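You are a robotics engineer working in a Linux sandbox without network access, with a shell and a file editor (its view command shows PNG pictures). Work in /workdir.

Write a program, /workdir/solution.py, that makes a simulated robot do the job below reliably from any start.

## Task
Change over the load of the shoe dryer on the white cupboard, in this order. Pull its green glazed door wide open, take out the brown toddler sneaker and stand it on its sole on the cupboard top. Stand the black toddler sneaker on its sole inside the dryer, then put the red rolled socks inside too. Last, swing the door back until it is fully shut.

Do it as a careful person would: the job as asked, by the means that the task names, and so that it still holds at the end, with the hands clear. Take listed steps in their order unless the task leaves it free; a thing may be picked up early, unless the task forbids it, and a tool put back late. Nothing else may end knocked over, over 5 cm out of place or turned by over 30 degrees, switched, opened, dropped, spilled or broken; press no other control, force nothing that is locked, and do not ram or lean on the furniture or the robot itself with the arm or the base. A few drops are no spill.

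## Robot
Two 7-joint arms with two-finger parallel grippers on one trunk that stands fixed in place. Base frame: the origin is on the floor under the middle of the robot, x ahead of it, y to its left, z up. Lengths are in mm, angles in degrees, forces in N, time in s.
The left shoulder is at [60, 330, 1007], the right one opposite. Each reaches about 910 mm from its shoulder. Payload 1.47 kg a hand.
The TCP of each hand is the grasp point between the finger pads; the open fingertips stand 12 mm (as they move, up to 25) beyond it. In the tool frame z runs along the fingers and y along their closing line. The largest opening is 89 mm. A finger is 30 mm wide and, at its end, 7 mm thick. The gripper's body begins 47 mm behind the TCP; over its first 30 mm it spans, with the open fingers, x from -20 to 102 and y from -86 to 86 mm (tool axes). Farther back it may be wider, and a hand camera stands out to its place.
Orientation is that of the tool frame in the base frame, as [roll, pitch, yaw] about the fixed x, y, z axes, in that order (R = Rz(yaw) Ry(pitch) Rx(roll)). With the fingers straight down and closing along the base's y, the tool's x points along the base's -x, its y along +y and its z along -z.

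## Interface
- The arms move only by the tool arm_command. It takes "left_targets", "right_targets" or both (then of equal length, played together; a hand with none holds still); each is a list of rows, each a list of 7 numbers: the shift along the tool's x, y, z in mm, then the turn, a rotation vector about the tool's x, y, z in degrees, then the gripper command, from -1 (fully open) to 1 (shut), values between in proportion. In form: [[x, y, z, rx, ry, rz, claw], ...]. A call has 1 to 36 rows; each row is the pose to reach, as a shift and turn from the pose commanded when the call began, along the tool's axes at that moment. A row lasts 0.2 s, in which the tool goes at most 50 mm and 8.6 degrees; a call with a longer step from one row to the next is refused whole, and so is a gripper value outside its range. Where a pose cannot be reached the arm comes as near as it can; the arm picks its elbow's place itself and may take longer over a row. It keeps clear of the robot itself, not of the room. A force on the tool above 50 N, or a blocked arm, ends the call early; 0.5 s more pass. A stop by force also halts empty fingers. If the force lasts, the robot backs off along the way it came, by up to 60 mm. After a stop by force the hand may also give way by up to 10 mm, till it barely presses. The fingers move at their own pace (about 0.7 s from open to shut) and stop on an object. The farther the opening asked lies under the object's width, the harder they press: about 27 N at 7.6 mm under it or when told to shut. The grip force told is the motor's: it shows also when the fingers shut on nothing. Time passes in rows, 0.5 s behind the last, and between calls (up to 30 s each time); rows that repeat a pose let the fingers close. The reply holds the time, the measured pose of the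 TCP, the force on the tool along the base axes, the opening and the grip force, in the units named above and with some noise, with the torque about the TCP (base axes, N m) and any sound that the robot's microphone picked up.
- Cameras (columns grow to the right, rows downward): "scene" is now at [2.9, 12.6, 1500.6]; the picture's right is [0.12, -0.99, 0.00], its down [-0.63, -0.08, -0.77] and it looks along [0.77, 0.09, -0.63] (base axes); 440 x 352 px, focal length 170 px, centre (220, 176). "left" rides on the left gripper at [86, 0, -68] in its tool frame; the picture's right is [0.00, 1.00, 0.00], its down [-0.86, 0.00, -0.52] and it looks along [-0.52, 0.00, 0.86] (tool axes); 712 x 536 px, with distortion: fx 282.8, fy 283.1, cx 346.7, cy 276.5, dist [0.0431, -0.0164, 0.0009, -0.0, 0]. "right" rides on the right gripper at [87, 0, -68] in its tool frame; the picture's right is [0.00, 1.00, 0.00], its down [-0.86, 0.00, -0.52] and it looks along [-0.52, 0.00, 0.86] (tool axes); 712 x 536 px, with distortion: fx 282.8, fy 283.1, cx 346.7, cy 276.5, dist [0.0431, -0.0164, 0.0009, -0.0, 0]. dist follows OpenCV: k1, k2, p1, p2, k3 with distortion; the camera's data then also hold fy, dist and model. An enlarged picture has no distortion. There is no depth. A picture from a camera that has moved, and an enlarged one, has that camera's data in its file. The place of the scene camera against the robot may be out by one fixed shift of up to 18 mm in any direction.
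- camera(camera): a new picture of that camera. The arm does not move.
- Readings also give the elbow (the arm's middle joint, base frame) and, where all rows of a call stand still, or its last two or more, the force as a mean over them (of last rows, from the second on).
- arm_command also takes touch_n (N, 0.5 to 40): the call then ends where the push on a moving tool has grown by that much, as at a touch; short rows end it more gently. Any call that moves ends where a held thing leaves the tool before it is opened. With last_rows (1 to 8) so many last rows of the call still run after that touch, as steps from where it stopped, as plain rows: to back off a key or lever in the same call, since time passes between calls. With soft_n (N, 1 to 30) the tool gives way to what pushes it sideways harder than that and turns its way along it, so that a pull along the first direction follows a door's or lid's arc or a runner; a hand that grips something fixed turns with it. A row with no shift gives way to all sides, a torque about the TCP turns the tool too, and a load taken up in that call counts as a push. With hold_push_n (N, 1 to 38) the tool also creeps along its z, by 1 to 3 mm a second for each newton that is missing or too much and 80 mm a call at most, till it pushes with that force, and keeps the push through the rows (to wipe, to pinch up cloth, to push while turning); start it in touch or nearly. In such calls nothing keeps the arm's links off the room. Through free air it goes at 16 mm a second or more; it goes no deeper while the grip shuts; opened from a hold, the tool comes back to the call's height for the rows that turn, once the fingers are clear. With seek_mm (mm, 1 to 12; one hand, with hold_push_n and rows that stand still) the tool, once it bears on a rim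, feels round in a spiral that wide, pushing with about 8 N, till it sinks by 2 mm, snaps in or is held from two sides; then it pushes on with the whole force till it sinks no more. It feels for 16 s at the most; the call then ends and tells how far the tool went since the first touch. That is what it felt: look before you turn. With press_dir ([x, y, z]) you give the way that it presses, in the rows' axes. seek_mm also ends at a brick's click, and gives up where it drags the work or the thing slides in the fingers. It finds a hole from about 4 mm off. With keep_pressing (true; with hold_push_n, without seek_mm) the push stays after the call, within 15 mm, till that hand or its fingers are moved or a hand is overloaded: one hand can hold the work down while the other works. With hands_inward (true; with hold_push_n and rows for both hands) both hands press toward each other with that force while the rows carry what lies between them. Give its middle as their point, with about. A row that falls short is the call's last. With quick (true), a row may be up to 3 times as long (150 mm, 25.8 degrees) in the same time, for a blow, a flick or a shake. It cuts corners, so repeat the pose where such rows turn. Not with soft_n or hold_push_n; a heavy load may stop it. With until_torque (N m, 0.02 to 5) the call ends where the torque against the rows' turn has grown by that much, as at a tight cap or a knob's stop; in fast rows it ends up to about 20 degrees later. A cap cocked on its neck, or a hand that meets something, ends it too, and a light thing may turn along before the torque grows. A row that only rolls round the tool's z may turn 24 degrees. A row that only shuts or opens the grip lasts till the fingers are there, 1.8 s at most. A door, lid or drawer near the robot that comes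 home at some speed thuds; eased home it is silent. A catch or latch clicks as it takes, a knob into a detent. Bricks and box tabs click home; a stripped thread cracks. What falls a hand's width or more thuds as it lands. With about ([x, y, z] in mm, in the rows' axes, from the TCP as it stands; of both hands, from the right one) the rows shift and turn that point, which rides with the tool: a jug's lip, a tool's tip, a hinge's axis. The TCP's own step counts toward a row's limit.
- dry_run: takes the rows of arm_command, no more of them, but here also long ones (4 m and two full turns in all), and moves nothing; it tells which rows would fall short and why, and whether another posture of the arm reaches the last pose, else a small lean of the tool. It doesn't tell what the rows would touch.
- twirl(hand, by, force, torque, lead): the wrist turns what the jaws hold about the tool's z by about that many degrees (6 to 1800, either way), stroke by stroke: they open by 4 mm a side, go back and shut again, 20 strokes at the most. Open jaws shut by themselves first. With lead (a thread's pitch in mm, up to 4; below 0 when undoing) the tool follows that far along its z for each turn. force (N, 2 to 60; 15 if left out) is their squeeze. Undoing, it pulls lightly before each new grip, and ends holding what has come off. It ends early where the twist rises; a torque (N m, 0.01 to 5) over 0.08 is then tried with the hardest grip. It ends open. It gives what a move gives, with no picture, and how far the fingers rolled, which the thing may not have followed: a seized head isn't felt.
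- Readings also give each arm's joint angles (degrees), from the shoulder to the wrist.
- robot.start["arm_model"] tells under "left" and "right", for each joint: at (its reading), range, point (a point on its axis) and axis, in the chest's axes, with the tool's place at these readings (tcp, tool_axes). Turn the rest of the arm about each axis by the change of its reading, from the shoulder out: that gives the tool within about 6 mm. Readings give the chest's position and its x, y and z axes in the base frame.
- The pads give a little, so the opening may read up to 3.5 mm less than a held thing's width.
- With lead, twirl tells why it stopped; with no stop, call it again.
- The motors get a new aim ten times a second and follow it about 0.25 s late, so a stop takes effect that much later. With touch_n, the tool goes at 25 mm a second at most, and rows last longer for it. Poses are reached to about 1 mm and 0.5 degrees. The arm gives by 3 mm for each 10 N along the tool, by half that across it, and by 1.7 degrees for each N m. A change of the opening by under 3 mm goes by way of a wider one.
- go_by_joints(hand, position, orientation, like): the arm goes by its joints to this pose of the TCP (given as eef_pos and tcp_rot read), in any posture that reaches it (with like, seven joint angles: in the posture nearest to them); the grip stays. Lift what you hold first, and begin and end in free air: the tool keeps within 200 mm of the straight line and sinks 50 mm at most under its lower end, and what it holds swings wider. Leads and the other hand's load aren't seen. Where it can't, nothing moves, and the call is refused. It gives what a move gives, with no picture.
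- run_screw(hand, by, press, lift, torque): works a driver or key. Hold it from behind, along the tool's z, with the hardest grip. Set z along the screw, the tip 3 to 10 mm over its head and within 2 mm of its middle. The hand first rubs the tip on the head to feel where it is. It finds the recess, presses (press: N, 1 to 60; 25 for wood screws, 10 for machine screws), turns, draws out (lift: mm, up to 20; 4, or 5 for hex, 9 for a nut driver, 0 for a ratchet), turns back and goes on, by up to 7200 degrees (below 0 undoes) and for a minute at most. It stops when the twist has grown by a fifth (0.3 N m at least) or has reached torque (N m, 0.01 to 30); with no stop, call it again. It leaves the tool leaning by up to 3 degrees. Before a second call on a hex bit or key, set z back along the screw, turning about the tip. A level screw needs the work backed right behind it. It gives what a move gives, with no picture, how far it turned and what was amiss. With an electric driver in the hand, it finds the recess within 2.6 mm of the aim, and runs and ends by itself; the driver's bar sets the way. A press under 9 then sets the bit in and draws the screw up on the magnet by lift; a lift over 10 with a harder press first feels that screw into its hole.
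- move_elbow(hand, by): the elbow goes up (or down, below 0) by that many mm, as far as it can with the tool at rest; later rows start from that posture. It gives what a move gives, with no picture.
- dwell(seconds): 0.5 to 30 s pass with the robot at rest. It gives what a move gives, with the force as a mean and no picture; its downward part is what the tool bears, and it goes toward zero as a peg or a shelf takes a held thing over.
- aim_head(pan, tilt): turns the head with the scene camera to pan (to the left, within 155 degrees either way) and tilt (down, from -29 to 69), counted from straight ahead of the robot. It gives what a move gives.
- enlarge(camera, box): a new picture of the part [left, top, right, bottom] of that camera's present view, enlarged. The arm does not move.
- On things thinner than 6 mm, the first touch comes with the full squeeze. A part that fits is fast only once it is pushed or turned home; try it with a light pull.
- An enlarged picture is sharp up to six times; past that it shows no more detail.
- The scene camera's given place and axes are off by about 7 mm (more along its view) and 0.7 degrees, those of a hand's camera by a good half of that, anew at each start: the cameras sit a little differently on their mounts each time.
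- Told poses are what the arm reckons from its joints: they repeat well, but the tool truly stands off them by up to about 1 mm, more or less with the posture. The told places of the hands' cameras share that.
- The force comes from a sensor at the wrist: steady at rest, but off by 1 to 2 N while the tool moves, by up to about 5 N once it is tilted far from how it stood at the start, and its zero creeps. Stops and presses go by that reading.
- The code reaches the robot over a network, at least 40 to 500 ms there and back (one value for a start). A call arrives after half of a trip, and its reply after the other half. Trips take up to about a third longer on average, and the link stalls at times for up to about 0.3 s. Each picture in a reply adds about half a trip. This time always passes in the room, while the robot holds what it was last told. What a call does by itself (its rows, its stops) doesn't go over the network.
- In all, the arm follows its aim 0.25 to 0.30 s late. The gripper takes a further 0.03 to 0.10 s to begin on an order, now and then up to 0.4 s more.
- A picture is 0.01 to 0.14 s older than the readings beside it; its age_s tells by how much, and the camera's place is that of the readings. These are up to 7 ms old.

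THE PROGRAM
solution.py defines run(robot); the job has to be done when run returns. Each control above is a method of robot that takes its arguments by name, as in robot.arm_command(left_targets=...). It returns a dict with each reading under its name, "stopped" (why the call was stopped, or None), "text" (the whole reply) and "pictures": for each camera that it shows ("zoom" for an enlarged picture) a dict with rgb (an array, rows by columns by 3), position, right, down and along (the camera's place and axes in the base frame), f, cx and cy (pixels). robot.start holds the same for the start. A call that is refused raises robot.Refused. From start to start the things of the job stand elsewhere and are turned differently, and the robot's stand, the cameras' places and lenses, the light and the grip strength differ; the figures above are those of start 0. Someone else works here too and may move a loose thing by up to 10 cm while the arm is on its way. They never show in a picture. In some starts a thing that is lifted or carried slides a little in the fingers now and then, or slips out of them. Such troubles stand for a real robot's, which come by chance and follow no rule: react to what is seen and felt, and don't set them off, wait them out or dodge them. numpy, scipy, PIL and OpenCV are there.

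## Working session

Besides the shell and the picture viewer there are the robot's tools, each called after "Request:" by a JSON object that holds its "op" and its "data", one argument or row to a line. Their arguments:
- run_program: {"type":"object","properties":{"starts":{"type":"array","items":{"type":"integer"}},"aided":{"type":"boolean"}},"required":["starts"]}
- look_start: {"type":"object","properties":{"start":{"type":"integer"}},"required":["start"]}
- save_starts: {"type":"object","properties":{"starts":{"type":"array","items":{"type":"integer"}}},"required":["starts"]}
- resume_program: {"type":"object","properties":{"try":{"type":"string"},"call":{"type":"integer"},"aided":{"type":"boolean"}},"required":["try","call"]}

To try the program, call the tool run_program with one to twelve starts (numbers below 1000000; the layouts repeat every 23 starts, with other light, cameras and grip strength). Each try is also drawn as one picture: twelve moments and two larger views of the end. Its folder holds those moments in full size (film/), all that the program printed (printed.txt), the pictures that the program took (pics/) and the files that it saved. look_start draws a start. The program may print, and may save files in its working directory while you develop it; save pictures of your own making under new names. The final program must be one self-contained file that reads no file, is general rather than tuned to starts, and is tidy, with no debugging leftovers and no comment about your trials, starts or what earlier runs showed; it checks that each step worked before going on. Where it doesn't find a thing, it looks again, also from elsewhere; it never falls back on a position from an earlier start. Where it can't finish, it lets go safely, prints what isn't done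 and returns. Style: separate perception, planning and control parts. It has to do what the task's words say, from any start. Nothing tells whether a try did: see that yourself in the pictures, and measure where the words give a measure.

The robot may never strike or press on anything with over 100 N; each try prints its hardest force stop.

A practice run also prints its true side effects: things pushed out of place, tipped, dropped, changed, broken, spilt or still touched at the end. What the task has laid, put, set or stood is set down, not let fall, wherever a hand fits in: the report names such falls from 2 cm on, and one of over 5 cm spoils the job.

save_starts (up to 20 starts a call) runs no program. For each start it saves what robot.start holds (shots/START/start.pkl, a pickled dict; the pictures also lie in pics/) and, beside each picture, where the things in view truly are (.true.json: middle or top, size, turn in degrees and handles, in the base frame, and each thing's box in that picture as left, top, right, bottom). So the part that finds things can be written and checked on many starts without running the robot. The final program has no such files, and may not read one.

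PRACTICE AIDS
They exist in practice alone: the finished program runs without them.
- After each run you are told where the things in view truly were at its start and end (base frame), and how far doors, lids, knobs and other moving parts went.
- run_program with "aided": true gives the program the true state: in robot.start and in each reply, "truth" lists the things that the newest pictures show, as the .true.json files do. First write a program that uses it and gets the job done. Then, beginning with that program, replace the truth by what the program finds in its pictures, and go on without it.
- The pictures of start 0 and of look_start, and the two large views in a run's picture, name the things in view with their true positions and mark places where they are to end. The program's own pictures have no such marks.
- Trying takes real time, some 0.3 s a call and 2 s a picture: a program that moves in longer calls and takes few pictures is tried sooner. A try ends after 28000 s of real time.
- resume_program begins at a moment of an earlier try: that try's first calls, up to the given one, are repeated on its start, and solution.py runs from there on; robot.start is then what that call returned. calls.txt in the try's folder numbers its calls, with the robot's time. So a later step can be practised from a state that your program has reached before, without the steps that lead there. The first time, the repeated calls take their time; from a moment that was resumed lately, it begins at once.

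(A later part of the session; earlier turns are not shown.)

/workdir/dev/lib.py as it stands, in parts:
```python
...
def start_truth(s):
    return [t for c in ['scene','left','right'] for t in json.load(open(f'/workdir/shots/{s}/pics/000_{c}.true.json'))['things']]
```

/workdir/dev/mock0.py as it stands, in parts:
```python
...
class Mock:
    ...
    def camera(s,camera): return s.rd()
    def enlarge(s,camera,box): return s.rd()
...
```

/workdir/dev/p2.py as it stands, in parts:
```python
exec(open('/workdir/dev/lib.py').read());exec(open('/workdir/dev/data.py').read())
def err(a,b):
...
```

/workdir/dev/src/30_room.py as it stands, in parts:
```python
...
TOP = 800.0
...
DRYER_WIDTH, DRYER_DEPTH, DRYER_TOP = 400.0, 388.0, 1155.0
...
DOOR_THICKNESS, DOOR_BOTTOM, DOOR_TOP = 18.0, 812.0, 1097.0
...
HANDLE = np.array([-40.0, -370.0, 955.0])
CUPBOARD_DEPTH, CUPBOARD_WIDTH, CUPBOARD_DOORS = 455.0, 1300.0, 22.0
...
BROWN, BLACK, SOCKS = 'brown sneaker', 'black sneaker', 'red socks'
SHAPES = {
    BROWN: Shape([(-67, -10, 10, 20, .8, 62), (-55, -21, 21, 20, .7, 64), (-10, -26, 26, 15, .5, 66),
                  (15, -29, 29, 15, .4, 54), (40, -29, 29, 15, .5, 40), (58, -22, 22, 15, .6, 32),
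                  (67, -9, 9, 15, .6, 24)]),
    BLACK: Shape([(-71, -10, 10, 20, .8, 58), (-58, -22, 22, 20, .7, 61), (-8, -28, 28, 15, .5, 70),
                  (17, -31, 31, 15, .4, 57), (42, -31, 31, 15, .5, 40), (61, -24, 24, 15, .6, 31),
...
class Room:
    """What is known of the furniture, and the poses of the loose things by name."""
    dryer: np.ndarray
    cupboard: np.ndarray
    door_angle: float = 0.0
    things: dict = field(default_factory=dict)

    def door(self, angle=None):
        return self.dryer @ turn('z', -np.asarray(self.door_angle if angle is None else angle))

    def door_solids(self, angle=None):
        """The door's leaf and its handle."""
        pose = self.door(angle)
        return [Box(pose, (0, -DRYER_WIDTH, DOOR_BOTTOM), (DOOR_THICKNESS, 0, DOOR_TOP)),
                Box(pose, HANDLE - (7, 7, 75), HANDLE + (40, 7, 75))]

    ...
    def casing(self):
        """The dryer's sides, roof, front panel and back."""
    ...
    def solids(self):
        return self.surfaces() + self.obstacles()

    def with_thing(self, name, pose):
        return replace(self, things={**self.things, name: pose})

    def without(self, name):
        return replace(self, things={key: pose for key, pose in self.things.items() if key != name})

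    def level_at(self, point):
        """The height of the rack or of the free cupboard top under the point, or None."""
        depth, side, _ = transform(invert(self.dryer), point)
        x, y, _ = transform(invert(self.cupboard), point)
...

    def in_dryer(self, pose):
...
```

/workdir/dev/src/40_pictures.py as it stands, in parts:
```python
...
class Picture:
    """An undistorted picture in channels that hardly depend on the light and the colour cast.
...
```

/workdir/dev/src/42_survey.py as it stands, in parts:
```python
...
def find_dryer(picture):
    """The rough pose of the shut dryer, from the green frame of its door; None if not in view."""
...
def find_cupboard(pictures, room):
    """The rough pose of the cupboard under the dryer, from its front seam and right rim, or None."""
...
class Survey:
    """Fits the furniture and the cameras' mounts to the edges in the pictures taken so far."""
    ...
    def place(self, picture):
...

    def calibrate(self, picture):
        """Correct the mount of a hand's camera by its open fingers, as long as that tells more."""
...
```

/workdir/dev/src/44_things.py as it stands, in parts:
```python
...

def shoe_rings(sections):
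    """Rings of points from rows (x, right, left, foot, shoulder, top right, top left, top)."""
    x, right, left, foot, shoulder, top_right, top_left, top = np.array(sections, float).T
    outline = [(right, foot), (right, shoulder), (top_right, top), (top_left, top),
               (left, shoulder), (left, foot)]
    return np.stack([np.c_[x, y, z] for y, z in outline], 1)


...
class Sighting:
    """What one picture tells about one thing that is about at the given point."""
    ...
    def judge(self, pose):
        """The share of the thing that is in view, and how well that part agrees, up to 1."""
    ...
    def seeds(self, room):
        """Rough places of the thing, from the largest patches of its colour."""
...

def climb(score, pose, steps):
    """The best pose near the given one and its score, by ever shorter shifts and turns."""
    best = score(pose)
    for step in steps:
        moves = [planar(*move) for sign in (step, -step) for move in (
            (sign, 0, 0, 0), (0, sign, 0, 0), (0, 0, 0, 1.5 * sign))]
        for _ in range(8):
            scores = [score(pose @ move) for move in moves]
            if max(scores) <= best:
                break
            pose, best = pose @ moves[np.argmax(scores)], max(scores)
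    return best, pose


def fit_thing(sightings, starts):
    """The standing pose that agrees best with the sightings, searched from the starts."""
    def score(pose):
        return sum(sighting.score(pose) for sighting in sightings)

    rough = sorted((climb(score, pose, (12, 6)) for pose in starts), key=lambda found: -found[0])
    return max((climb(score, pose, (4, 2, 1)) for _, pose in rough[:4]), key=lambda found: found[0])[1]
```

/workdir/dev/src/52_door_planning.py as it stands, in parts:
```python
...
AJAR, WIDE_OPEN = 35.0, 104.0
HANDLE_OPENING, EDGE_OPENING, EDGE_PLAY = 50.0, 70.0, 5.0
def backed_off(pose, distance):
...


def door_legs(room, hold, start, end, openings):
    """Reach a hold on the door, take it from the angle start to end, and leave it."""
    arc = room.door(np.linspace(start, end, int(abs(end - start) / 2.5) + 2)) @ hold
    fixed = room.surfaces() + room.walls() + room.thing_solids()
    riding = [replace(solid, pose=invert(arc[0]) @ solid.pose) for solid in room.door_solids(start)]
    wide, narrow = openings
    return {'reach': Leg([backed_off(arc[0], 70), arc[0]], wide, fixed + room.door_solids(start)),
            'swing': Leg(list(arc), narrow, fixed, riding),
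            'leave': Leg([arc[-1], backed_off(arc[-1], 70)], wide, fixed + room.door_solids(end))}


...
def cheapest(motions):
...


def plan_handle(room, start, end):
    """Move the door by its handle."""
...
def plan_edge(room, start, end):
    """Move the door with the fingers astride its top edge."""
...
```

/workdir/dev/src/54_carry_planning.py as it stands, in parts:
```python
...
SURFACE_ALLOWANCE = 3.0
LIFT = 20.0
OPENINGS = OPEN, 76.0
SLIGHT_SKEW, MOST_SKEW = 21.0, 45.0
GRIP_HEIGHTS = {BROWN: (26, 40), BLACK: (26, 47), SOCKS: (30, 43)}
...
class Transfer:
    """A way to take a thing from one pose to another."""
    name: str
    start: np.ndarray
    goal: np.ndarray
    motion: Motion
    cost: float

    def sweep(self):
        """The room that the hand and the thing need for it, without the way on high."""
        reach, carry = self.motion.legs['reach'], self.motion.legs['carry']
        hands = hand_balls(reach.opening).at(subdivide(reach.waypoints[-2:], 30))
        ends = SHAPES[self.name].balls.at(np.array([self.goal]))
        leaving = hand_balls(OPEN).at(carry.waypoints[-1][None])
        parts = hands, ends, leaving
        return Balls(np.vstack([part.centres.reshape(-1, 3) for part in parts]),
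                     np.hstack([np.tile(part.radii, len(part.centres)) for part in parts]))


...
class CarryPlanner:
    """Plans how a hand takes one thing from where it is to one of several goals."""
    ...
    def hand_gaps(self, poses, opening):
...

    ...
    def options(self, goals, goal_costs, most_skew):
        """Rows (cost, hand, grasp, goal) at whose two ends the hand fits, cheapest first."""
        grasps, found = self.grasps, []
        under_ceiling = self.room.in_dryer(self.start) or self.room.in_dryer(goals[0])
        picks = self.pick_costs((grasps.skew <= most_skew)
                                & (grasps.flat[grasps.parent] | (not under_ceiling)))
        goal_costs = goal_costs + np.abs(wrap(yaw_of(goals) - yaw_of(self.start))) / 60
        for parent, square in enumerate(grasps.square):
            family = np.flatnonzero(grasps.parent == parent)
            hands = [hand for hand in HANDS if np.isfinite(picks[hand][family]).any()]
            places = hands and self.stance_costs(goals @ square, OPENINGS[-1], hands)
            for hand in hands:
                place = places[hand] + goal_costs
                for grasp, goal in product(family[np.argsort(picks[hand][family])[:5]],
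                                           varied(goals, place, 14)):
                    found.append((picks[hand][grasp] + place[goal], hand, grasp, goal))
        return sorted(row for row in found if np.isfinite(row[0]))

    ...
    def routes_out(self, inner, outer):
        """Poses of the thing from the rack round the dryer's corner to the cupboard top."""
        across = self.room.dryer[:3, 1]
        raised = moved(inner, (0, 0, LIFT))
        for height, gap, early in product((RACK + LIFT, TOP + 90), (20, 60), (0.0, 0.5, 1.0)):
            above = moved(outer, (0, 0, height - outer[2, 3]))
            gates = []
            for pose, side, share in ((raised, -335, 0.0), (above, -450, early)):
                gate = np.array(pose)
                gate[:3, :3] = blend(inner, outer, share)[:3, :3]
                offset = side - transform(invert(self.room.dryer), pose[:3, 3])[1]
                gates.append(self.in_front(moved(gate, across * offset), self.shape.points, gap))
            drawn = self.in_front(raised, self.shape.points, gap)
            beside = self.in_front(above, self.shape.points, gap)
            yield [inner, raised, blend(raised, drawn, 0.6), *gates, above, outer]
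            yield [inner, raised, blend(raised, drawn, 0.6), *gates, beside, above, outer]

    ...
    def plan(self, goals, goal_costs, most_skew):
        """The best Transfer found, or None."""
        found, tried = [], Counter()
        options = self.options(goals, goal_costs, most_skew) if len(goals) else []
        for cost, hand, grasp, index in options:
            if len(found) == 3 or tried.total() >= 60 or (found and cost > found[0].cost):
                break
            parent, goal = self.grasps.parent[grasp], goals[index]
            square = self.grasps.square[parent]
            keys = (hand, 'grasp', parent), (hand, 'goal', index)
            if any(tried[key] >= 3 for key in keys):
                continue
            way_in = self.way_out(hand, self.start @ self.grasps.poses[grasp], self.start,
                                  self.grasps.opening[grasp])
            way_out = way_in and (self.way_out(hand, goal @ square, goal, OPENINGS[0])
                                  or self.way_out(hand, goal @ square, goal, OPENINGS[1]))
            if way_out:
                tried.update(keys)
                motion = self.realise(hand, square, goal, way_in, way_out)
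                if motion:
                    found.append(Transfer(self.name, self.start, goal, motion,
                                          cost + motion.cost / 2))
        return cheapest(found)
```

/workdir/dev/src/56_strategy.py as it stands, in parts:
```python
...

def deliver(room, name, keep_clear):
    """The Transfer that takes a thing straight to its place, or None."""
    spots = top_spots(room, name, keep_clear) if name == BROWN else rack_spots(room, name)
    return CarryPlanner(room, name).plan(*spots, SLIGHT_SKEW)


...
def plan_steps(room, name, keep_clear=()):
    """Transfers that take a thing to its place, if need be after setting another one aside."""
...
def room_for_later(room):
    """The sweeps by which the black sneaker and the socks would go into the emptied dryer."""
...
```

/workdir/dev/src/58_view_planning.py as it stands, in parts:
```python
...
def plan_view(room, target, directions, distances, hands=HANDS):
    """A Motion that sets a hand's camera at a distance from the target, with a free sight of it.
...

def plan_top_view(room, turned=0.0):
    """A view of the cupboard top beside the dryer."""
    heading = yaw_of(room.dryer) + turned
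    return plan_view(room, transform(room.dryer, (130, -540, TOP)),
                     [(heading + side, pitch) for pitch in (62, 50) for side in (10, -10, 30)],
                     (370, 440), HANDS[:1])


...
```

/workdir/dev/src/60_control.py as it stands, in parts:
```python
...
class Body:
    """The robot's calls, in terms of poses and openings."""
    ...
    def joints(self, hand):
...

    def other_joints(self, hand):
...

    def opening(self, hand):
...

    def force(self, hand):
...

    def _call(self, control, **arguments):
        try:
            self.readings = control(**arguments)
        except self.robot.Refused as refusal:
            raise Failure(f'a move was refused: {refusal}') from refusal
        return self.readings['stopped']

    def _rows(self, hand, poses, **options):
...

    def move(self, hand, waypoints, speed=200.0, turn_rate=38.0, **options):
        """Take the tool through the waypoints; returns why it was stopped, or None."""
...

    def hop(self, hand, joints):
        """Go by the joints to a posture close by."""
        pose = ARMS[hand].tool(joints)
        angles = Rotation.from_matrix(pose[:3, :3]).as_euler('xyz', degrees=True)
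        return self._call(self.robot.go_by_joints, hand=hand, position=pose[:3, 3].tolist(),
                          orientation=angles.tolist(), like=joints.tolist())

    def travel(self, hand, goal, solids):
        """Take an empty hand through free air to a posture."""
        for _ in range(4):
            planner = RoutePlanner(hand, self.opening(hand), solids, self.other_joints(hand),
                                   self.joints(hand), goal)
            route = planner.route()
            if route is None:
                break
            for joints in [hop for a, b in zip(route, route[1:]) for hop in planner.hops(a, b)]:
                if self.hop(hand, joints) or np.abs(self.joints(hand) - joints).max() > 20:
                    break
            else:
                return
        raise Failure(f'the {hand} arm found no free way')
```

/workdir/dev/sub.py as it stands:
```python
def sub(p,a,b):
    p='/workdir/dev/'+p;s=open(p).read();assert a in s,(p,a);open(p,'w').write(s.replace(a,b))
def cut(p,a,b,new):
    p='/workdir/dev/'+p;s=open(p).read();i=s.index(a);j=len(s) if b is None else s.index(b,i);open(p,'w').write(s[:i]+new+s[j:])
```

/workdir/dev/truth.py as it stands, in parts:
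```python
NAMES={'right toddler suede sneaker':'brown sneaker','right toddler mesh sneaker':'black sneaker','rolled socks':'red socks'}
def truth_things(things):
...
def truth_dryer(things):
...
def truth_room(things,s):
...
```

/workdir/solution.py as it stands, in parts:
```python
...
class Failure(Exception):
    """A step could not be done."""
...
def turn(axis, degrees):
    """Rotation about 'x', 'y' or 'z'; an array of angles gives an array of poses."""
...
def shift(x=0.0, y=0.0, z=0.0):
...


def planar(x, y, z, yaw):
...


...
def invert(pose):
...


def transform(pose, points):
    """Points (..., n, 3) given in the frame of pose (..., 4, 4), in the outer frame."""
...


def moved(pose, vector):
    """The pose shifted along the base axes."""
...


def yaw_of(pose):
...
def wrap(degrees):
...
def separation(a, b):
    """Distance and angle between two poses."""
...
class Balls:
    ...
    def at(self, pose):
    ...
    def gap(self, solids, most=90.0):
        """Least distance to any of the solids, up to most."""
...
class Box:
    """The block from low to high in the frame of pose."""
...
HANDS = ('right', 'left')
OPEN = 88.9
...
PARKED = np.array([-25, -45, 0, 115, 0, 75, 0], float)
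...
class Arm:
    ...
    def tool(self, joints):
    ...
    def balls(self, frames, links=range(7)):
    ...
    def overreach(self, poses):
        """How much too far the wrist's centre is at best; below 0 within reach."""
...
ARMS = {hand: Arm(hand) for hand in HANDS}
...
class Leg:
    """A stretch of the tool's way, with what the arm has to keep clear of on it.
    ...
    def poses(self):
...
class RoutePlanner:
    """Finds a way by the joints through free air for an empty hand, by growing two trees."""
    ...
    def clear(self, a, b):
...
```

```bash
cd /workdir; export OMP_NUM_THREADS=1 OPENBLAS_NUM_THREADS=1
python - <<'E'
exec(open('dev/sub.py').read())
cut('src/44_things.py',"def climb(",None,'''def climb(score, pose, steps):
    """The best pose near the given one and its score, by ever shorter shifts and turns."""
    best = score(pose)
    for step in steps:
        moves = [planar(*move) for sign in (step, -step) for move in (
            (sign, 0, 0, 0), (0, sign, 0, 0), (0, 0, 0, 1.5 * sign))]
        for _ in range(8):
            scores = [score(pose @ move) for move in moves]
            if max(scores) <= best:
                break
            pose, best = pose @ moves[np.argmax(scores)], max(scores)
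    return best, pose


def search_thing(picture, room, name):
    """The pose of the thing, wherever the picture shows it on the cupboard or the rack, or None."""
    origin, along = picture.eye[:3, 3], picture.eye[:3, 2]
    middle = origin + along * np.clip((origin[2] - TOP) / max(-along[2], 0.1), 200, 500)
    found = []
    for seed in Sighting(picture, room, name, middle).seeds(room):
        sighting = Sighting(picture, room, name, seed[:3, 3] + (0, 0, 30))
        rough = [climb(sighting.score, seed @ turn('z', yaw), (12, 6)) for yaw in range(0, 360, 45)]
        for _, pose in sorted(rough, key=lambda fit: -fit[0])[:4]:
            score, pose = climb(sighting.score, pose, (4, 2, 1))
            in_view, agreement = sighting.judge(pose)
            if in_view > PARTLY_IN_VIEW and room.level_at(pose[:3, 3]) == pose[2, 3]:
                found.append((score, agreement, pose))
    _, agreement, pose = max(found, key=lambda fit: fit[0], default=(0, 0, None))
    return pose if agreement > AGREES else None


def observe(picture, room, name):
    """The room with the thing where the picture shows it, and whether the picture does show it.

    A thing that is gone from its place and is not seen elsewhere drops out of the room.
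    """
    known = room.things.get(name)
    if known is not None:
        sighting = Sighting(picture, room, name, known[:3, 3] + (0, 0, 30))
        in_view, agreement = sighting.judge(known)
        if in_view < PARTLY_IN_VIEW or (in_view < IN_VIEW and agreement > 0):
            return room, False
        _, pose = climb(sighting.score, known, (4, 2, 1))
        if max(separation(known, pose)) < 10 and sighting.judge(pose)[1] > AGREES:
            return room.with_thing(name, pose), True
    pose = search_thing(picture, room, name)
    return (room.without(name), False) if pose is None else (room.with_thing(name, pose), True)
''')
sub('src/44_things.py',"def shoe_rings(","IN_VIEW, PARTLY_IN_VIEW, AGREES = 0.7, 0.5, 0.45\n\n\ndef shoe_rings(")

sub('src/30_room.py','''    """What is known of the furniture, and the poses of the loose things by name."""''','''    """What is known of the furniture, the loose things' poses by name, and grasps that failed."""''')
sub('src/30_room.py',"    things: dict = field(default_factory=dict)\n","    things: dict = field(default_factory=dict)\n    failed: Counter = field(default_factory=Counter)\n")
sub('src/30_room.py',"    def with_thing(",'''    def shelf_space(self):
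        """Where loose things may stand on the cupboard."""
        return Box(self.cupboard, (-CUPBOARD_DOORS, 0, TOP), (CUPBOARD_DEPTH, CUPBOARD_WIDTH, TOP + 75))

    def with_thing(''')

sub('src/54_carry_planning.py','''    motion: Motion
    cost: float

    def sweep''','''    motion: Motion
    cost: float
    grasp: int

    def sweep''')
sub('src/54_carry_planning.py',"cost + motion.cost / 2))\n        return cheapest(found)",'''cost + motion.cost / 2, parent))
        return cheapest(found)

    def adjusted(self, transfer):
        """The Transfer fitted to where the things now are, or None if it does not fit any more."""
        if max(separation(transfer.start, self.start)) > 15:
            return None
        change, legs = self.start @ invert(transfer.start), dict(transfer.motion.legs)
        (hover, *descent), route = legs['reach'].waypoints, legs['carry'].waypoints
        legs['reach'] = replace(legs['reach'], waypoints=[hover, *(change @ descent)])
        legs['carry'] = replace(legs['carry'], waypoints=[*(change @ route[:2]), *route[2:]])
        carried = legs['carry'].poses()
        gaps = [self.hand_gaps(leg.poses(), leg.opening)[0].min() for leg in (legs['reach'], legs['leave'])]
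        gaps += [self.hand_gaps(carried, self.shape.width)[0].min(),
                 self.shape.balls.at(carried[3:] @ invert(transfer.motion.hold)).gap(self.obstacles).min()]
        if min(gaps) < 1 or ARMS[transfer.motion.hand].overreach(carried).max() > 0:
            return None
        return replace(transfer, start=self.start, motion=replace(transfer.motion, legs=legs))''')
sub('src/54_carry_planning.py',"                place = places[hand] + goal_costs\n","                place = places[hand] + goal_costs + FAILURE_COST * self.room.failed[self.name, parent]\n")
sub('src/54_carry_planning.py',"LIFT = 20.0\n","LIFT = 20.0\nFAILURE_COST = 6.0\n")

sub('src/56_strategy.py',"def deliver(",'''def in_place(room, name):
    """Whether the thing stands where it belongs, and out of the door's way."""
    pose = room.things[name]
    depth, side, _ = transform(invert(room.dryer) @ pose, SHAPES[name].points).T
    if name != BROWN:
        return room.in_dryer(pose) and depth.min() > DOOR_THICKNESS + 3
    x, y, _ = transform(invert(room.cupboard) @ pose, SHAPES[name].points).T
    return side.max() < -DRYER_WIDTH and x.min() > -CUPBOARD_DOORS - 8 and y.min() > -8


def deliver(''')

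sub('src/58_view_planning.py',"def plan_top_view(",'''def plan_front_view(room, turned=0.0):
    """A view of the whole shut door."""
    heading = yaw_of(room.dryer) + turned
    return plan_view(room, transform(room.dryer, (-30, -DRYER_WIDTH / 2, HANDLE[2])),
                     [(heading + side, pitch) for pitch in (30, 40) for side in (0, 20, 35)],
                     (280, 330, 230), HANDS[:1])


def plan_top_view(''')

sub('src/60_control.py',"    def _call(self",'''    def heard(self, sound):
        return any(line.startswith('heard') and sound in line for line in self.readings['text'].split('\\n'))

    def picture(self, camera, box=None):
        reply = self.robot.enlarge(camera=camera, box=box) if box else self.robot.camera(camera=camera)
        data, = reply['pictures'].values()
        return Picture(camera, data, self.opening(camera) if camera in HANDS else OPEN)

    def aim_head(self, pan, tilt):
        self._call(self.robot.aim_head, pan=pan, tilt=tilt)

    def _call(self''')
sub('src/60_control.py','''    def travel(self, hand, goal, solids):
        """Take an empty hand through free air to a posture."""
        for _ in range(4):
            planner = RoutePlanner(hand, self.opening(hand), solids, self.other_joints(hand),
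                                   self.joints(hand), goal)
            route = planner.route()
            if route is None:
                break
''','''    def travel(self, hand, goal, solids, better_avoided=()):
        """Take an empty hand through free air to a posture."""
        for _ in range(4):
            for blocks in [*solids, *better_avoided], solids:
                planner = RoutePlanner(hand, self.opening(hand), blocks, self.other_joints(hand),
                                       self.joints(hand), goal)
                route = planner.route()
                if route:
                    break
            else:
                break
''')
E
cat > dev/src/70_task.py <<'E'


# ======================================================================================
# The job
# ======================================================================================

UNSEEN_ROOM = Box(np.eye(4), (450, -2000, 0), (2000, 2000, 1165))
HEAD_AIMS = (10, 40), (45, 40), (-25, 40)
MOST_TRANSFERS = 8


class Job:
    """The steps of the job: each one looks, plans, moves, and checks what came of it."""

    def __init__(self, robot):
        self.body, self.survey, self.room = Body(robot), Survey(), None
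        self.confirmed = set()

    def steps(self):
        return [('find the dryer', self.survey_room),
                ('open the door', self.open_door),
                ('stand the brown sneaker on the cupboard', lambda: self.bring(BROWN)),
                ('stand the black sneaker in the dryer', lambda: self.bring(BLACK)),
                ('put the socks into the dryer', lambda: self.bring(SOCKS)),
                ('check the load', self.check_load),
                ('shut the door', self.shut_door)]

    # Getting about and looking

    def travel(self, hand, posture):
        if self.room is None:
            self.body.travel(hand, posture, [UNSEEN_ROOM])
        else:
            self.body.travel(hand, posture, self.room.solids(), [self.room.shelf_space()])

    def park(self, hands=HANDS):
        for hand in hands:
            if np.abs(self.body.joints(hand) - PARKED).max() > 12:
                self.travel(hand, PARKED)

    def go_to(self, motion, opening=OPEN):
        """Take the hand to where the motion begins, with the other one out of the way."""
        self.park([hand for hand in HANDS if hand != motion.hand])
        if self.body.opening(motion.hand) > opening + 2:
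            self.body.grip(motion.hand, opening)
        self.travel(motion.hand, motion.posture)
        if self.body.opening(motion.hand) < opening - 2:
            self.body.grip(motion.hand, opening)

    def look(self, hand):
        return self.survey.calibrate(self.body.picture(hand))

    def views(self, plan):
        """Pictures from the planned view, and then from either side of it."""
        for turned in (0, -25, 25):
            motion = plan(self.room, turned)
            if motion:
                self.go_to(motion)
                yield self.look(motion.hand)

    def overview(self):
        """An enlarged picture of the dryer and the cupboard beside it, with the arms parked."""
        self.park()
        whole = self.survey.place(self.body.picture('scene'))
        corners = transform(self.room.dryer, list(product((-120, 300), (30, -760), (TOP, DRYER_TOP))))
        pixels = np.clip(whole.pixels(corners), 0, whole.size)
        box = np.r_[pixels.min(0), pixels.max(0)].astype(int).tolist()
        return self.survey.place(self.body.picture('scene', box))

    def fit(self, picture, body, guess, doubt):
        """Correct the pose of the dryer or the cupboard; tells whether the picture showed it."""
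        blinds = self.room.casing() if body == 'dryer' else self.room.blinds()
        shown = self.survey.add(picture, body, guess, doubt, blinds)
        for fitted in {name for _, name, _ in self.survey.found} - {'tool'}:
            setattr(self.room, fitted, self.survey.bodies[fitted])
        return shown

    def notice(self, picture, sought=()):
        """Follow the known things in a picture, and look in it for the sought ones."""
        for name in SHAPES:
            if name in self.room.things or name in sought:
                self.room, shown = observe(picture, self.room, name)
                if shown:
                    self.confirmed.add(name)

    def find(self, names, inside=False):
        """Look until each of the things has been seen where it now is; inside the dryer first."""
        plans = [plan_top_view] + [plan_rack_view] * (self.room.door_angle > 60)
        views = [self.views(plan) for plan in (plans[::-1] if inside else plans)]
        for view in views * 3:
            missing = [name for name in names if name not in self.confirmed & set(self.room.things)]
            if not missing:
                return
            picture = next(view, None)
            if picture:
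                self.notice(picture, missing)
        for name in names:
            if name not in self.room.things:
                raise Failure(f'the {name} could not be found')

    # The furniture

    def survey_room(self):
        for hand in HANDS:
            self.body.move(hand, [moved(self.body.pose(hand), (-50, 0, 120))])
            self.travel(hand, PARKED)
        dryer = find_dryer(self.body.picture('scene'))
        for aim in HEAD_AIMS:
            if dryer is None:
                self.body.aim_head(*aim)
                dryer = find_dryer(self.body.picture('scene'))
        if dryer is None:
            raise Failure('no green door is in sight')
        self.room = Room(dryer, dryer @ shift(-110, -740))
        self.fit(self.overview(), 'dryer', dryer, 40)
        front = next((picture for picture in self.views(plan_front_view)
                      if self.fit(picture, 'dryer', self.room.dryer, 45)), None)
        if front is None:
            raise Failure('the door could not be measured')
        pictures = [front]
        for picture in self.views(plan_top_view):
            pictures.append(picture)
            cupboard = find_cupboard([self.survey.place(each) for each in pictures], self.room)
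            if cupboard is not None and self.fit(picture, 'cupboard', cupboard, 8):
                self.notice(self.survey.place(picture), (BLACK, SOCKS))
                return self.find((BLACK, SOCKS))
        raise Failure('the edges of the cupboard could not be found')

    # The door

    def check_door(self, hand):
        """Hold the door's expected angle against a picture, and if they differ, against another."""
        angle = find_door_angle(self.look(hand), self.room)
        if angle is None or abs(angle - self.room.door_angle) > 4:
            if angle is not None:
                self.room.door_angle = angle
            self.park()
            afar = find_door_angle(self.overview(), self.room)
            if afar is not None:
                self.room.door_angle = afar

    def swing(self, hand, hold, end):
        """Take the door to an angle, and keep count of how far it came."""
        room, body = self.room, self.body
        start, first = room.door_angle, body.pose(hand)
        hold = invert(room.door()) @ first
        stopped = body.move(hand, door_arc(room, hold, start, end)[1:], speed=100)
        room.door_angle = start - wrap(yaw_of(body.pose(hand) @ invert(first)))
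        return not stopped

    def latch(self, hand):
        """Ease the held door home, with more push only as long as the latch has not clicked."""
        body, room = self.body, self.room
        hold = invert(room.door()) @ body.pose(hand)
        for push in (10, 18, 28):
            stopped = body.move(hand, [room.door(-2.5) @ hold], speed=10, touch_n=push)
            self.latched = body.heard('click')
            if self.latched:
                break
        room.door_angle = 0.0

    def move_by_handle(self, end):
        motion = plan_handle(self.room, self.room.door_angle, end)
        if motion is None:
            raise Failure('the handle is out of reach')
        body, hand = self.body, motion.hand
        self.go_to(motion)
        picture = self.look(hand)
        if end > self.room.door_angle and self.room.door_angle < 1:
            self.fit(picture, 'dryer', self.room.dryer, 12)
        body.grip(hand, HANDLE_OPENING)
        grip = self.room.door() @ motion.hold
        blocked = (body.move(hand, [backed_off(grip, 30)], speed=100)
                   or body.move(hand, [grip], touch_n=10))
        if not blocked and 7 < body.grip(hand, 0) < 20:
            body.relax(hand)
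            if self.swing(hand, motion.hold, max(end, 4.0)) and end == 0:
                self.latch(hand)
        body.grip(hand, HANDLE_OPENING)
        body.move(hand, [backed_off(body.pose(hand), 70)])
        self.check_door(hand)

    def move_by_edge(self, end):
        motion = plan_edge(self.room, self.room.door_angle, end)
        if motion is None:
            raise Failure("the door's edge is out of reach")
        body, hand = self.body, motion.hand
        self.go_to(motion, EDGE_OPENING)
        grip = self.room.door() @ motion.hold
        blocked = (body.move(hand, [backed_off(grip, 35)], speed=100)
                   or body.move(hand, [grip], touch_n=6))
        if not blocked:
            body.grip(hand, motion.legs['swing'].opening)
            self.swing(hand, motion.hold, end)
            body.grip(hand, EDGE_OPENING)
        body.move(hand, [backed_off(body.pose(hand), 70)])
        self.check_door(hand)

    def open_door(self):
        for _ in range(6):
            if self.room.door_angle > WIDE_OPEN - 5:
                return
            if self.room.door_angle < AJAR - 8:
                self.move_by_handle(AJAR)
            else:
                self.move_by_edge(WIDE_OPEN)
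        raise Failure('the door did not come open')

    def shut_door(self):
        self.latched = False
        for _ in range(6):
            if self.room.door_angle > AJAR + 8:
                self.move_by_edge(AJAR)
            else:
                self.move_by_handle(0)
            if self.latched and self.room.door_angle < 3:
                return
        raise Failure('the door did not latch')

    # The things

    def approach(self, transfer):
        """Bring the open fingers round the thing, looking twice on the way.

        Returns the Transfer as it then stands, or None with the hand back in free air.
        """
        body, hand, name = self.body, transfer.motion.hand, transfer.name
        way = transfer.motion.legs['reach'].waypoints
        self.go_to(transfer.motion, transfer.motion.legs['reach'].opening)
        for stage, options in (1, {'speed': 100}), (2, {'touch_n': 6}):
            self.notice(self.look(hand))
            transfer = name in self.room.things and CarryPlanner(self.room, name).adjusted(transfer)
            if not transfer:
                body.move(hand, way[:stage][::-1])
                return None
            way = transfer.motion.legs['reach'].waypoints
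            body.move(hand, [way[stage]], **options)
            if separation(body.pose(hand), way[stage])[0] > 6:
                self.room.failed[name, transfer.grasp] += 1
                self.confirmed.discard(name)
                body.move(hand, way[:stage][::-1], speed=100)
                return None
        return transfer

    def pick_up(self, transfer):
        """Grip and lift the thing; if it does not come along, leave it and go back to free air."""
        body, hand = self.body, transfer.motion.hand
        reach, route = transfer.motion.legs['reach'], transfer.motion.legs['carry'].waypoints
        self.look(hand)
        width = body.grip(hand, 0)
        self.look(hand)
        if 25 < width < 75:
            lifted = moved(route[1], (0, 0, LIFT + route[0][2, 3] - route[1][2, 3]))
            if not body.move(hand, [lifted], speed=60) and body.opening(hand) > max(25, width - 5):
                self.look(hand)
                return True
            self.lower(hand, route[0])
        self.room.failed[transfer.name, transfer.grasp] += 1
        body.grip(hand, reach.opening)
        body.move(hand, reach.waypoints[1::-1], speed=100)
        return False

    def lower(self, hand, pose):
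        """Let the hand down to about that pose, till what it holds touches down."""
        if self.body.opening(hand) > 20:
            self.body.move(hand, [moved(pose, (0, 0, -20))], speed=20, touch_n=3)

    def put_down(self, transfer):
        """Carry the lifted thing to its goal and set it down; returns where it is expected."""
        body, hand, motion = self.body, transfer.motion.hand, transfer.motion
        route, leave = motion.legs['carry'].waypoints, motion.legs['leave']
        above = moved(route[-1], (0, 0, LIFT))
        if body.move(hand, [*route[1:-1], above], speed=150) or body.opening(hand) < 20:
            raise Failure('lost')
        self.look(hand)
        self.lower(hand, route[-1])
        body.grip(hand, leave.opening)
        body.move(hand, leave.waypoints[1:], speed=100)
        return transfer.goal

    def carry_out(self, transfer):
        transfer = self.approach(transfer)
        if transfer:
            if self.pick_up(transfer):
                self.room = self.room.with_thing(transfer.name, self.put_down(transfer))
            self.confirmed.discard(transfer.name)
            self.notice(self.look(transfer.motion.hand))

    def bring(self, name):
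        """Move things, one at a time and planning anew, till this one is seen in its place."""
        inside = name == BROWN
        for _ in range(MOST_TRANSFERS):
            self.find(list(SHAPES), inside)
            if in_place(self.room, name):
                return
            first_out = name == BROWN and self.room.in_dryer(self.room.things[name])
            steps = plan_steps(self.room, name, room_for_later(self.room) if first_out else ())
            if not steps:
                raise Failure(f'no way was found to move the {name}')
            self.carry_out(steps[0])
            inside = self.room.in_dryer(self.room.things.get(steps[0].name, steps[0].start))
        raise Failure(f'the {name} would not stay in the fingers or in its place')

    def check_load(self):
        self.confirmed.clear()
        self.find(list(SHAPES), inside=True)
        for name in SHAPES:
            self.bring(name)

    def withdraw(self):
        self.park()


def run(robot):
    job = Job(robot)
    steps = job.steps()
    for index, (_, step) in enumerate(steps):
        try:
            step()
        except Failure as failure:
            print(f'Stopped, as {failure}. Not done:', '; '.join(title for title, _ in steps[index:]))
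            break
    job.withdraw()
E
python - <<'E'
exec(open('/workdir/dev/sub.py').read())
sub('src/52_door_planning.py',"def door_legs(",'''def door_arc(room, hold, start, end):
    return list(room.door(np.linspace(start, end, int(abs(end - start) / 2.5) + 2)) @ hold)


def door_legs(''')
sub('src/52_door_planning.py',"    arc = room.door(np.linspace(start, end, int(abs(end - start) / 2.5) + 2)) @ hold\n","    arc = door_arc(room, hold, start, end)\n")
sub('src/52_door_planning.py',"Leg(list(arc), narrow","Leg(arc, narrow")
sub('src/60_control.py',"    def hop(self",'''    def relax(self, hand):
        """Give way to what pushes on the tool."""
        for _ in range(3):
            if np.linalg.norm(self.force(hand)) > 7:
                self._rows(hand, moved(self.pose(hand), self.force(hand) * 0.1)[None])

    def hop(self''')
E
cat > dev/spy.py <<'E'


# ---- development only: log calls, save pictures, compare with the truth
import pickle,time
np.set_printoptions(precision=1,suppress=True,linewidth=170)
_log=open('log.txt','w',buffering=1)
def L(*a): print(*a,file=_log)
def B(*a): print(*a);L(*a)
_st={'n':0,'truth':None,'last':None}
def _err(a,b):
    e=invert(b)@a;return np.r_[e[:2,3],yaw_of(e)]
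def _true(name):
    return next((t for t in _st['truth'] or [] if NAMES.get(t['name'])==name),None)
_call=Body._call
def call(self,control,**a):
    r=_call(self,control,**a);R=self.readings
    if 'pan' in a: return r
    h=a.get('hand') or ('left' if 'left_targets' in a else 'right')
    extra=[l for l in R['text'].split('\n') if not l.startswith(('left_','right_','clock','chest','head','left joints','right joints'))]
    L(R['clock'],h[0],'J' if 'hand' in a else len(a.get(h+'_targets',[])),R[h+'_eef_pos'],'F',R[h+'_force'],'w',R[h+'_grip_width'],R[h+'_finger_force'],*[e[:110] for e in extra])
    _st['truth']=R.get('truth')
    if R[h+'_finger_force']>10:
        for t in R.get('truth') or []:
            if t['name'] in NAMES and np.linalg.norm(np.array(t['centre'])-R[h+'_eef_pos'])<75: L('      T',t['name'][-14:],t['centre'],t['yaw'],'tilt',t['tilt'],t['foot_top_z'],'in hand',transform(invert(self.pose(h)),t['centre']))
    if r and 'as much as was asked' not in r: B('  STOP',R['clock'],r[:90])
    return r
Body._call=call
def picture(self,camera,box=None):
    r=self.robot.enlarge(camera=camera,box=box) if box else self.robot.camera(camera=camera)
    p,=r['pictures'].values();_st['truth']=r.get('truth');f=sys._getframe(1);tag=[]
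    while f and len(tag)<3:
        if f.f_code.co_name not in('look','<genexpr>','<lambda>','g'): tag.append(f.f_code.co_name)
        f=f.f_back
    job=_st['job']
    pickle.dump({**p,'cam':camera,'state':{k:v for k,v in self.readings.items() if k not in('pictures','text','truth')},'truth':r.get('truth'),'mounts':job.survey.mounts,
       'room':job.room and dict(dryer=job.room.dryer,cupboard=job.room.cupboard,door_angle=job.room.door_angle,things=dict(job.room.things)),'transfer':_st['last']},open(f"shot{_st['n']:02d}.pkl",'wb'))
    L('   SHOT',_st['n'],camera,'<'.join(tag));_st['n']+=1
    return Picture(camera,p,self.opening(camera) if camera in HANDS else OPEN)
Body.picture=picture
import sys
def _wrap(name,after):
    f=getattr(Job,name)
    def g(self,*a,**k):
        _st['job']=self;r=f(self,*a,**k);after(self,r,*a,**k);return r
    setattr(Job,name,g)
def a_fit(j,r,p,body,*a):
    T=_st['truth'] or [];e=''
    if body=='dryer' and any(t['name']=='shoe dryer door' for t in T): e=_err(j.room.dryer,truth_dryer(T)[0])
    for t in T:
        if body=='cupboard' and 'cupboard top' in t['name']: e=_err(j.room.cupboard,planar(*t['top'][:2],0,t['yaw']+90)@shift(-230,-650,0))
    (L if r and (isinstance(e,str) or p.camera=='scene' or np.abs(e).max()<5) else B)('  fit',body,p.camera,r,e)
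_wrap('fit',a_fit)
_observe=observe
def observe(p,room,name):
    new,shown=_observe(p,room,name);t=_true(name)
    if name in room.things and name not in new.things: B('  GONE',name,'shot',_st['n']-1)
    if shown:
        e='';Q=new.things[name]
        if t:
            e=_err(Q,truth_things([t])[name])
            if name==SOCKS: e=_err(Q@turn('z',180*(abs(e[2])>90)),truth_things([t])[name]);e[2]=(e[2]+90)%180-90
        far=separation(room.things[name],Q) if name in room.things else (0,0)
        bad=(t and (np.abs(e/(8,8,8)).max()>1 or (t['tilt']>15 and name!=SOCKS))) or max(far)>15
        (B if bad else L)('  seen',name,'shot',_st['n']-1,'err',e,'tilt',t and t['tilt'],'changed',np.array(far),'judge %.2f %.2f'%Sighting(p,new,name,Q[:3,3]+(0,0,30)).judge(Q))
    return new,shown
_fda=find_door_angle
def find_door_angle(p,room):
    a=_fda(p,room);t=[t['now'] for t in _st['truth'] or [] if t['name']=='shoe dryer door']
    (B if a is None or abs(a-room.door_angle)>3 else L)('  door',p.camera,'seen',a,'expected %.1f'%room.door_angle,'true',t,'shot',_st['n']-1);return a
_co=Job.carry_out
def carry_out(self,T):
    m=T.motion;z=m.hold[:3,2];_st['last']=dict(name=T.name,hold=m.hold,hand=m.hand,goal=T.goal)
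    B('PLAN t%.0f'%self.body.readings['clock'],T.name[:5],m.hand[0],'c%.0f x%.0f h%.0f p%.0f'%(T.cost,*m.hold[[0,2],3],np.degrees(np.arctan2(-z[2],z[0]))),'sk%.0f'%separation(invert(T.start)@m.legs['reach'].waypoints[-1],m.hold)[1],'in' if self.room.in_dryer(T.goal) else 'top')
    _co(self,T)
Job.carry_out=carry_out
_init=Job.__init__
def init(self,robot): _init(self,robot);_st['job']=self
Job.__init__=init
E
cat > dev/mk3.sh <<'E'
cd /workdir; cat dev/src/*.py > solution.py; if [ "$1" = spy ]; then sed -n 1,6p dev/truth.py >> solution.py; cat dev/spy.py >> solution.py; fi
E
sh dev/mk3.sh spy; python -c "import ast;ast.parse(open('solution.py').read())"; python -m pyflakes solution.py 2>&1 | head
cat > dev/t11.py <<'E'
exec(open('/workdir/dev/lib.py').read())
for s in range(23):
    room=truth_room(start_truth(s),s);room.things={};g=replace(room,cupboard=room.dryer@shift(-110,-740));o=[]
    for plan,r in((plan_front_view,g),(plan_top_view,g),(plan_rack_view,replace(room,door_angle=104))):
        for t in(0,-25,25):
            m=plan(r,t);o.append('-' if m is None else m.hand[0]+'%.0f'%m.cost)
        o.append('|')
    print(s,*o)
E
python dev/t11.py
```

```text
python3.13: No module named pyflakes
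0 r13 r17 r9 | r3 r6 r6 | r10 l12 r6 |
1 r14 r20 r12 | r4 r7 r5 | l9 l10 r9 |
2 r15 r16 r11 | r3 r6 r5 | l10 l12 r7 |
3 r13 r17 r9 | r4 r6 r6 | r9 l12 r6 |
4 r13 r17 r11 | r4 r6 r6 | r9 l12 r6 |
5 r15 r23 r11 | r4 r7 r5 | l9 r13 r9 |
6 r13 r12 r9 | r4 r7 r6 | r9 l11 r6 |
7 r13 r13 r10 | r4 r8 r5 | l8 l9 r7 |
8 r13 r18 r10 | r3 r6 r6 | r10 l11 r6 |
9 r15 r20 r10 | r3 r7 r5 | l10 l10 r8 |
10 r14 r20 r10 | r3 r7 r5 | l10 l10 r7 |
11 r13 r19 r9 | r4 r7 r6 | r10 l11 r6 |
12 r14 r19 r11 | r3 r7 r5 | l9 l11 r8 |
13 r16 r26 r11 | r6 r8 r4 | l6 l9 r9 |
14 r15 r16 r11 | r3 r6 r5 | l10 l12 r7 |
15 r10 r15 r16 | r4 r5 r6 | r9 r13 r6 |
16 r11 r14 r13 | r6 r8 r4 | l6 l9 l9 |
17 r13 r14 r9 | r4 r7 r6 | l9 l9 r6 |
18 r15 r25 r11 | r4 r8 r5 | l8 l9 r9 |
19 r13 r14 r12 | r3 r6 r6 | r10 l11 r7 |
20 r15 r16 r11 | r3 r6 r5 | l10 l12 r7 |
21 r12 r11 r8 | r4 r6 r7 | l8 l9 r6 |
22 r15 r16 r11 | r3 r6 r5 | l10 l12 r7 |
```

Request:
{"op": "run_program", "data": {
  "starts": [0,12,16],
  "aided": true
}}

```text
start 0: the program crashed; ended at 65 s after 42 calls; force stops 0; side effects: none; picture: runs/013_start0/film.png
truly, at the start (base frame, mm): shoe dryer door middle [603.0, 84.0, 953.0], turned to 0.0 degrees (shut 0.0, open 110.0); right toddler suede sneaker middle [716.0, 49.0, 869.0], turned -177.0 degrees; shoe-care cupboard top top [855.0, 300.0, 800.0], turned -90.0 degrees; right toddler mesh sneaker middle [778.0, -235.0, 835.0], turned -87.0 degrees; shoe dryer top [773.0, 103.0, 836.0], turned 93.0 degrees; rolled socks middle [662.0, -291.0, 830.0], turned 74.0 degrees; start button of the shoe dryer middle [599.0, -57.0, 1128.0], slid to -0.0 (shut 0.0, open 4.0)
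truly, at the end (base frame, mm): shoe dryer door middle [377.0, 327.0, 953.0], turned to 104.4 degrees (shut 0.0, open 110.0); right toddler suede sneaker middle [716.0, 49.0, 869.0], turned -177.0 degrees; shoe-care cupboard top top [855.0, 300.0, 800.0], turned -90.0 degrees; right toddler mesh sneaker middle [778.0, -235.0, 835.0], turned -87.0 degrees; shoe dryer top [773.0, 103.0, 836.0], turned 93.0 degrees; rolled socks middle [662.0, -291.0, 830.0], turned 74.0 degrees
truly, parts that move: shoe dryer door turns from 0 (shut) to 110 (open) degrees: 0 at the start, 0 to 104.4 on the way, 104.4 at the end; start button of the shoe dryer slides from 0 (shut) to 4 (open) mm: -0 at the start, -0 to -0 on the way, -0 at the end; shoe dryer fan turns from 0 (shut) to 360 (open) degrees: -0 at the start, -0 to -0 on the way, -0 at the end
  seen black sneaker shot 4 err [ -9.    0.6 160.5] tilt 0 changed [0 0] judge 1.01 0.73
Traceback (most recent call last):
  File "solution.py", line 2101, in run
    step()
    ~~~~^^
  File "solution.py", line 1804, in <lambda>
    ('stand the brown sneaker on the cupboard', lambda: self.bring(BROWN)),
                                                        ~~~~~~~~~~^^^^^^^
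  File "solution.py", line 2075, in bring
    self.find(list(SHAPES), inside)
    ~~~~~~~~~^^^^^^^^^^^^^^^^^^^^^^
  File "solution.py", line 1870, in find
    plans = [plan_top_view] + [plan_rack_view] * (self.room.door_angle > 60)
                              ~~~~~~~~~~~~~~~~~^~~~~~~~~~~~~~~~~~~~~~~~~~~~~
TypeError: can't multiply sequence by non-int of type 'numpy.bool'

start 12: the program crashed; ended at 62 s after 40 calls; force stops 0; side effects: none; picture: runs/013_start12/film.png
truly, at the start (base frame, mm): shoe dryer door middle [569.0, 110.0, 953.0], turned to 0.0 degrees (shut 0.0, open 110.0); right toddler suede sneaker middle [680.0, 70.0, 869.0], turned -180.0 degrees; shoe-care cupboard top top [755.0, 300.0, 800.0], turned -90.0 degrees; right toddler mesh sneaker middle [741.0, -228.0, 835.0], turned -25.0 degrees; shoe dryer top [740.0, 120.0, 836.0], turned 90.0 degrees; rolled socks middle [587.0, -203.0, 830.0], turned 15.0 degrees; start button of the shoe dryer middle [557.0, -30.0, 1128.0], slid to -0.0 (shut 0.0, open 4.0); shoe dryer middle [756.0, 120.0, 977.0], turned 90.0 degrees
truly, at the end (base frame, mm): shoe dryer door middle [357.0, 368.0, 953.0], turned to 105.2 degrees (shut 0.0, open 110.0); right toddler suede sneaker middle [680.0, 70.0, 869.0], turned -180.0 degrees; shoe-care cupboard top top [755.0, 300.0, 800.0], turned -90.0 degrees; right toddler mesh sneaker middle [741.0, -228.0, 835.0], turned -25.0 degrees; shoe dryer top [740.0, 120.0, 836.0], turned 90.0 degrees; rolled socks middle [587.0, -203.0, 830.0], turned 15.0 degrees; right kids boot middle [630.0, 459.0, 857.0], turned 180.0 degrees; start button of the shoe dryer middle [557.0, -30.0, 1128.0], slid to -0.0 (shut 0.0, open 4.0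)
truly, parts that move: shoe dryer door turns from 0 (shut) to 110 (open) degrees: 0 at the start, 0 to 105.2 on the way, 105.2 at the end; start button of the shoe dryer slides from 0 (shut) to 4 (open) mm: -0 at the start, -0 to -0 on the way, -0 at the end; shoe dryer fan turns from 0 (shut) to 360 (open) degrees: -0 at the start, -0 to -0 on the way, -0 at the end
Traceback (most recent call last):
  File "solution.py", line 2101, in run
    step()
    ~~~~^^
  File "solution.py", line 1804, in <lambda>
    ('stand the brown sneaker on the cupboard', lambda: self.bring(BROWN)),
                                                        ~~~~~~~~~~^^^^^^^
  File "solution.py", line 2075, in bring
    self.find(list(SHAPES), inside)
    ~~~~~~~~~^^^^^^^^^^^^^^^^^^^^^^
  File "solution.py", line 1870, in find
    plans = [plan_top_view] + [plan_rack_view] * (self.room.door_angle > 60)
                              ~~~~~~~~~~~~~~~~~^~~~~~~~~~~~~~~~~~~~~~~~~~~~~
TypeError: can't multiply sequence by non-int of type 'numpy.bool'

start 16: the program crashed; ended at 81 s after 44 calls; force stops 0; side effects: none; picture: runs/013_start16/film.png
truly, at the start (base frame, mm): shoe dryer door middle [700.0, -27.0, 953.0], turned to 0.0 degrees (shut 0.0, open 110.0); right toddler suede sneaker middle [766.0, -124.0, 869.0], turned 144.0 degrees; right toddler mesh sneaker middle [549.0, -460.0, 835.0], turned -98.0 degrees; shoe dryer top [844.0, -118.0, 836.0], turned 54.0 degrees; rolled socks middle [597.0, -279.0, 830.0], turned -58.0 degrees; start button of the shoe dryer middle [609.0, -133.0, 1128.0], slid to -0.0 (shut 0.0, open 4.0)
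truly, at the end (base frame, mm): shoe dryer door middle [676.0, 304.0, 953.0], turned to 104.1 degrees (shut 0.0, open 110.0); right toddler suede sneaker middle [766.0, -124.0, 869.0], turned 144.0 degrees; right toddler mesh sneaker middle [549.0, -460.0, 835.0], turned -98.0 degrees; shoe dryer top [844.0, -118.0, 836.0], turned 54.0 degrees; rolled socks middle [597.0, -279.0, 830.0], turned -58.0 degrees; start button of the shoe dryer middle [609.0, -133.0, 1128.0], slid to -0.0 (shut 0.0, open 4.0)
truly, parts that move: shoe dryer door turns from 0 (shut) to 110 (open) degrees: 0 at the start, 0 to 104.1 on the way, 104.1 at the end; start button of the shoe dryer slides from 0 (shut) to 4 (open) mm: -0 at the start, -0 to -0 on the way, -0 at the end; shoe dryer fan turns from 0 (shut) to 360 (open) degrees: -0 at the start, -0 to -0 on the way, 0 at the end
Traceback (most recent call last):
  File "solution.py", line 2101, in run
    step()
    ~~~~^^
  File "solution.py", line 1804, in <lambda>
    ('stand the brown sneaker on the cupboard', lambda: self.bring(BROWN)),
                                                        ~~~~~~~~~~^^^^^^^
  File "solution.py", line 2075, in bring
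    self.find(list(SHAPES), inside)
    ~~~~~~~~~^^^^^^^^^^^^^^^^^^^^^^
  File "solution.py", line 1870, in find
    plans = [plan_top_view] + [plan_rack_view] * (self.room.door_angle > 60)
                              ~~~~~~~~~~~~~~~~~^~~~~~~~~~~~~~~~~~~~~~~~~~~~~
TypeError: can't multiply sequence by non-int of type 'numpy.bool'
```

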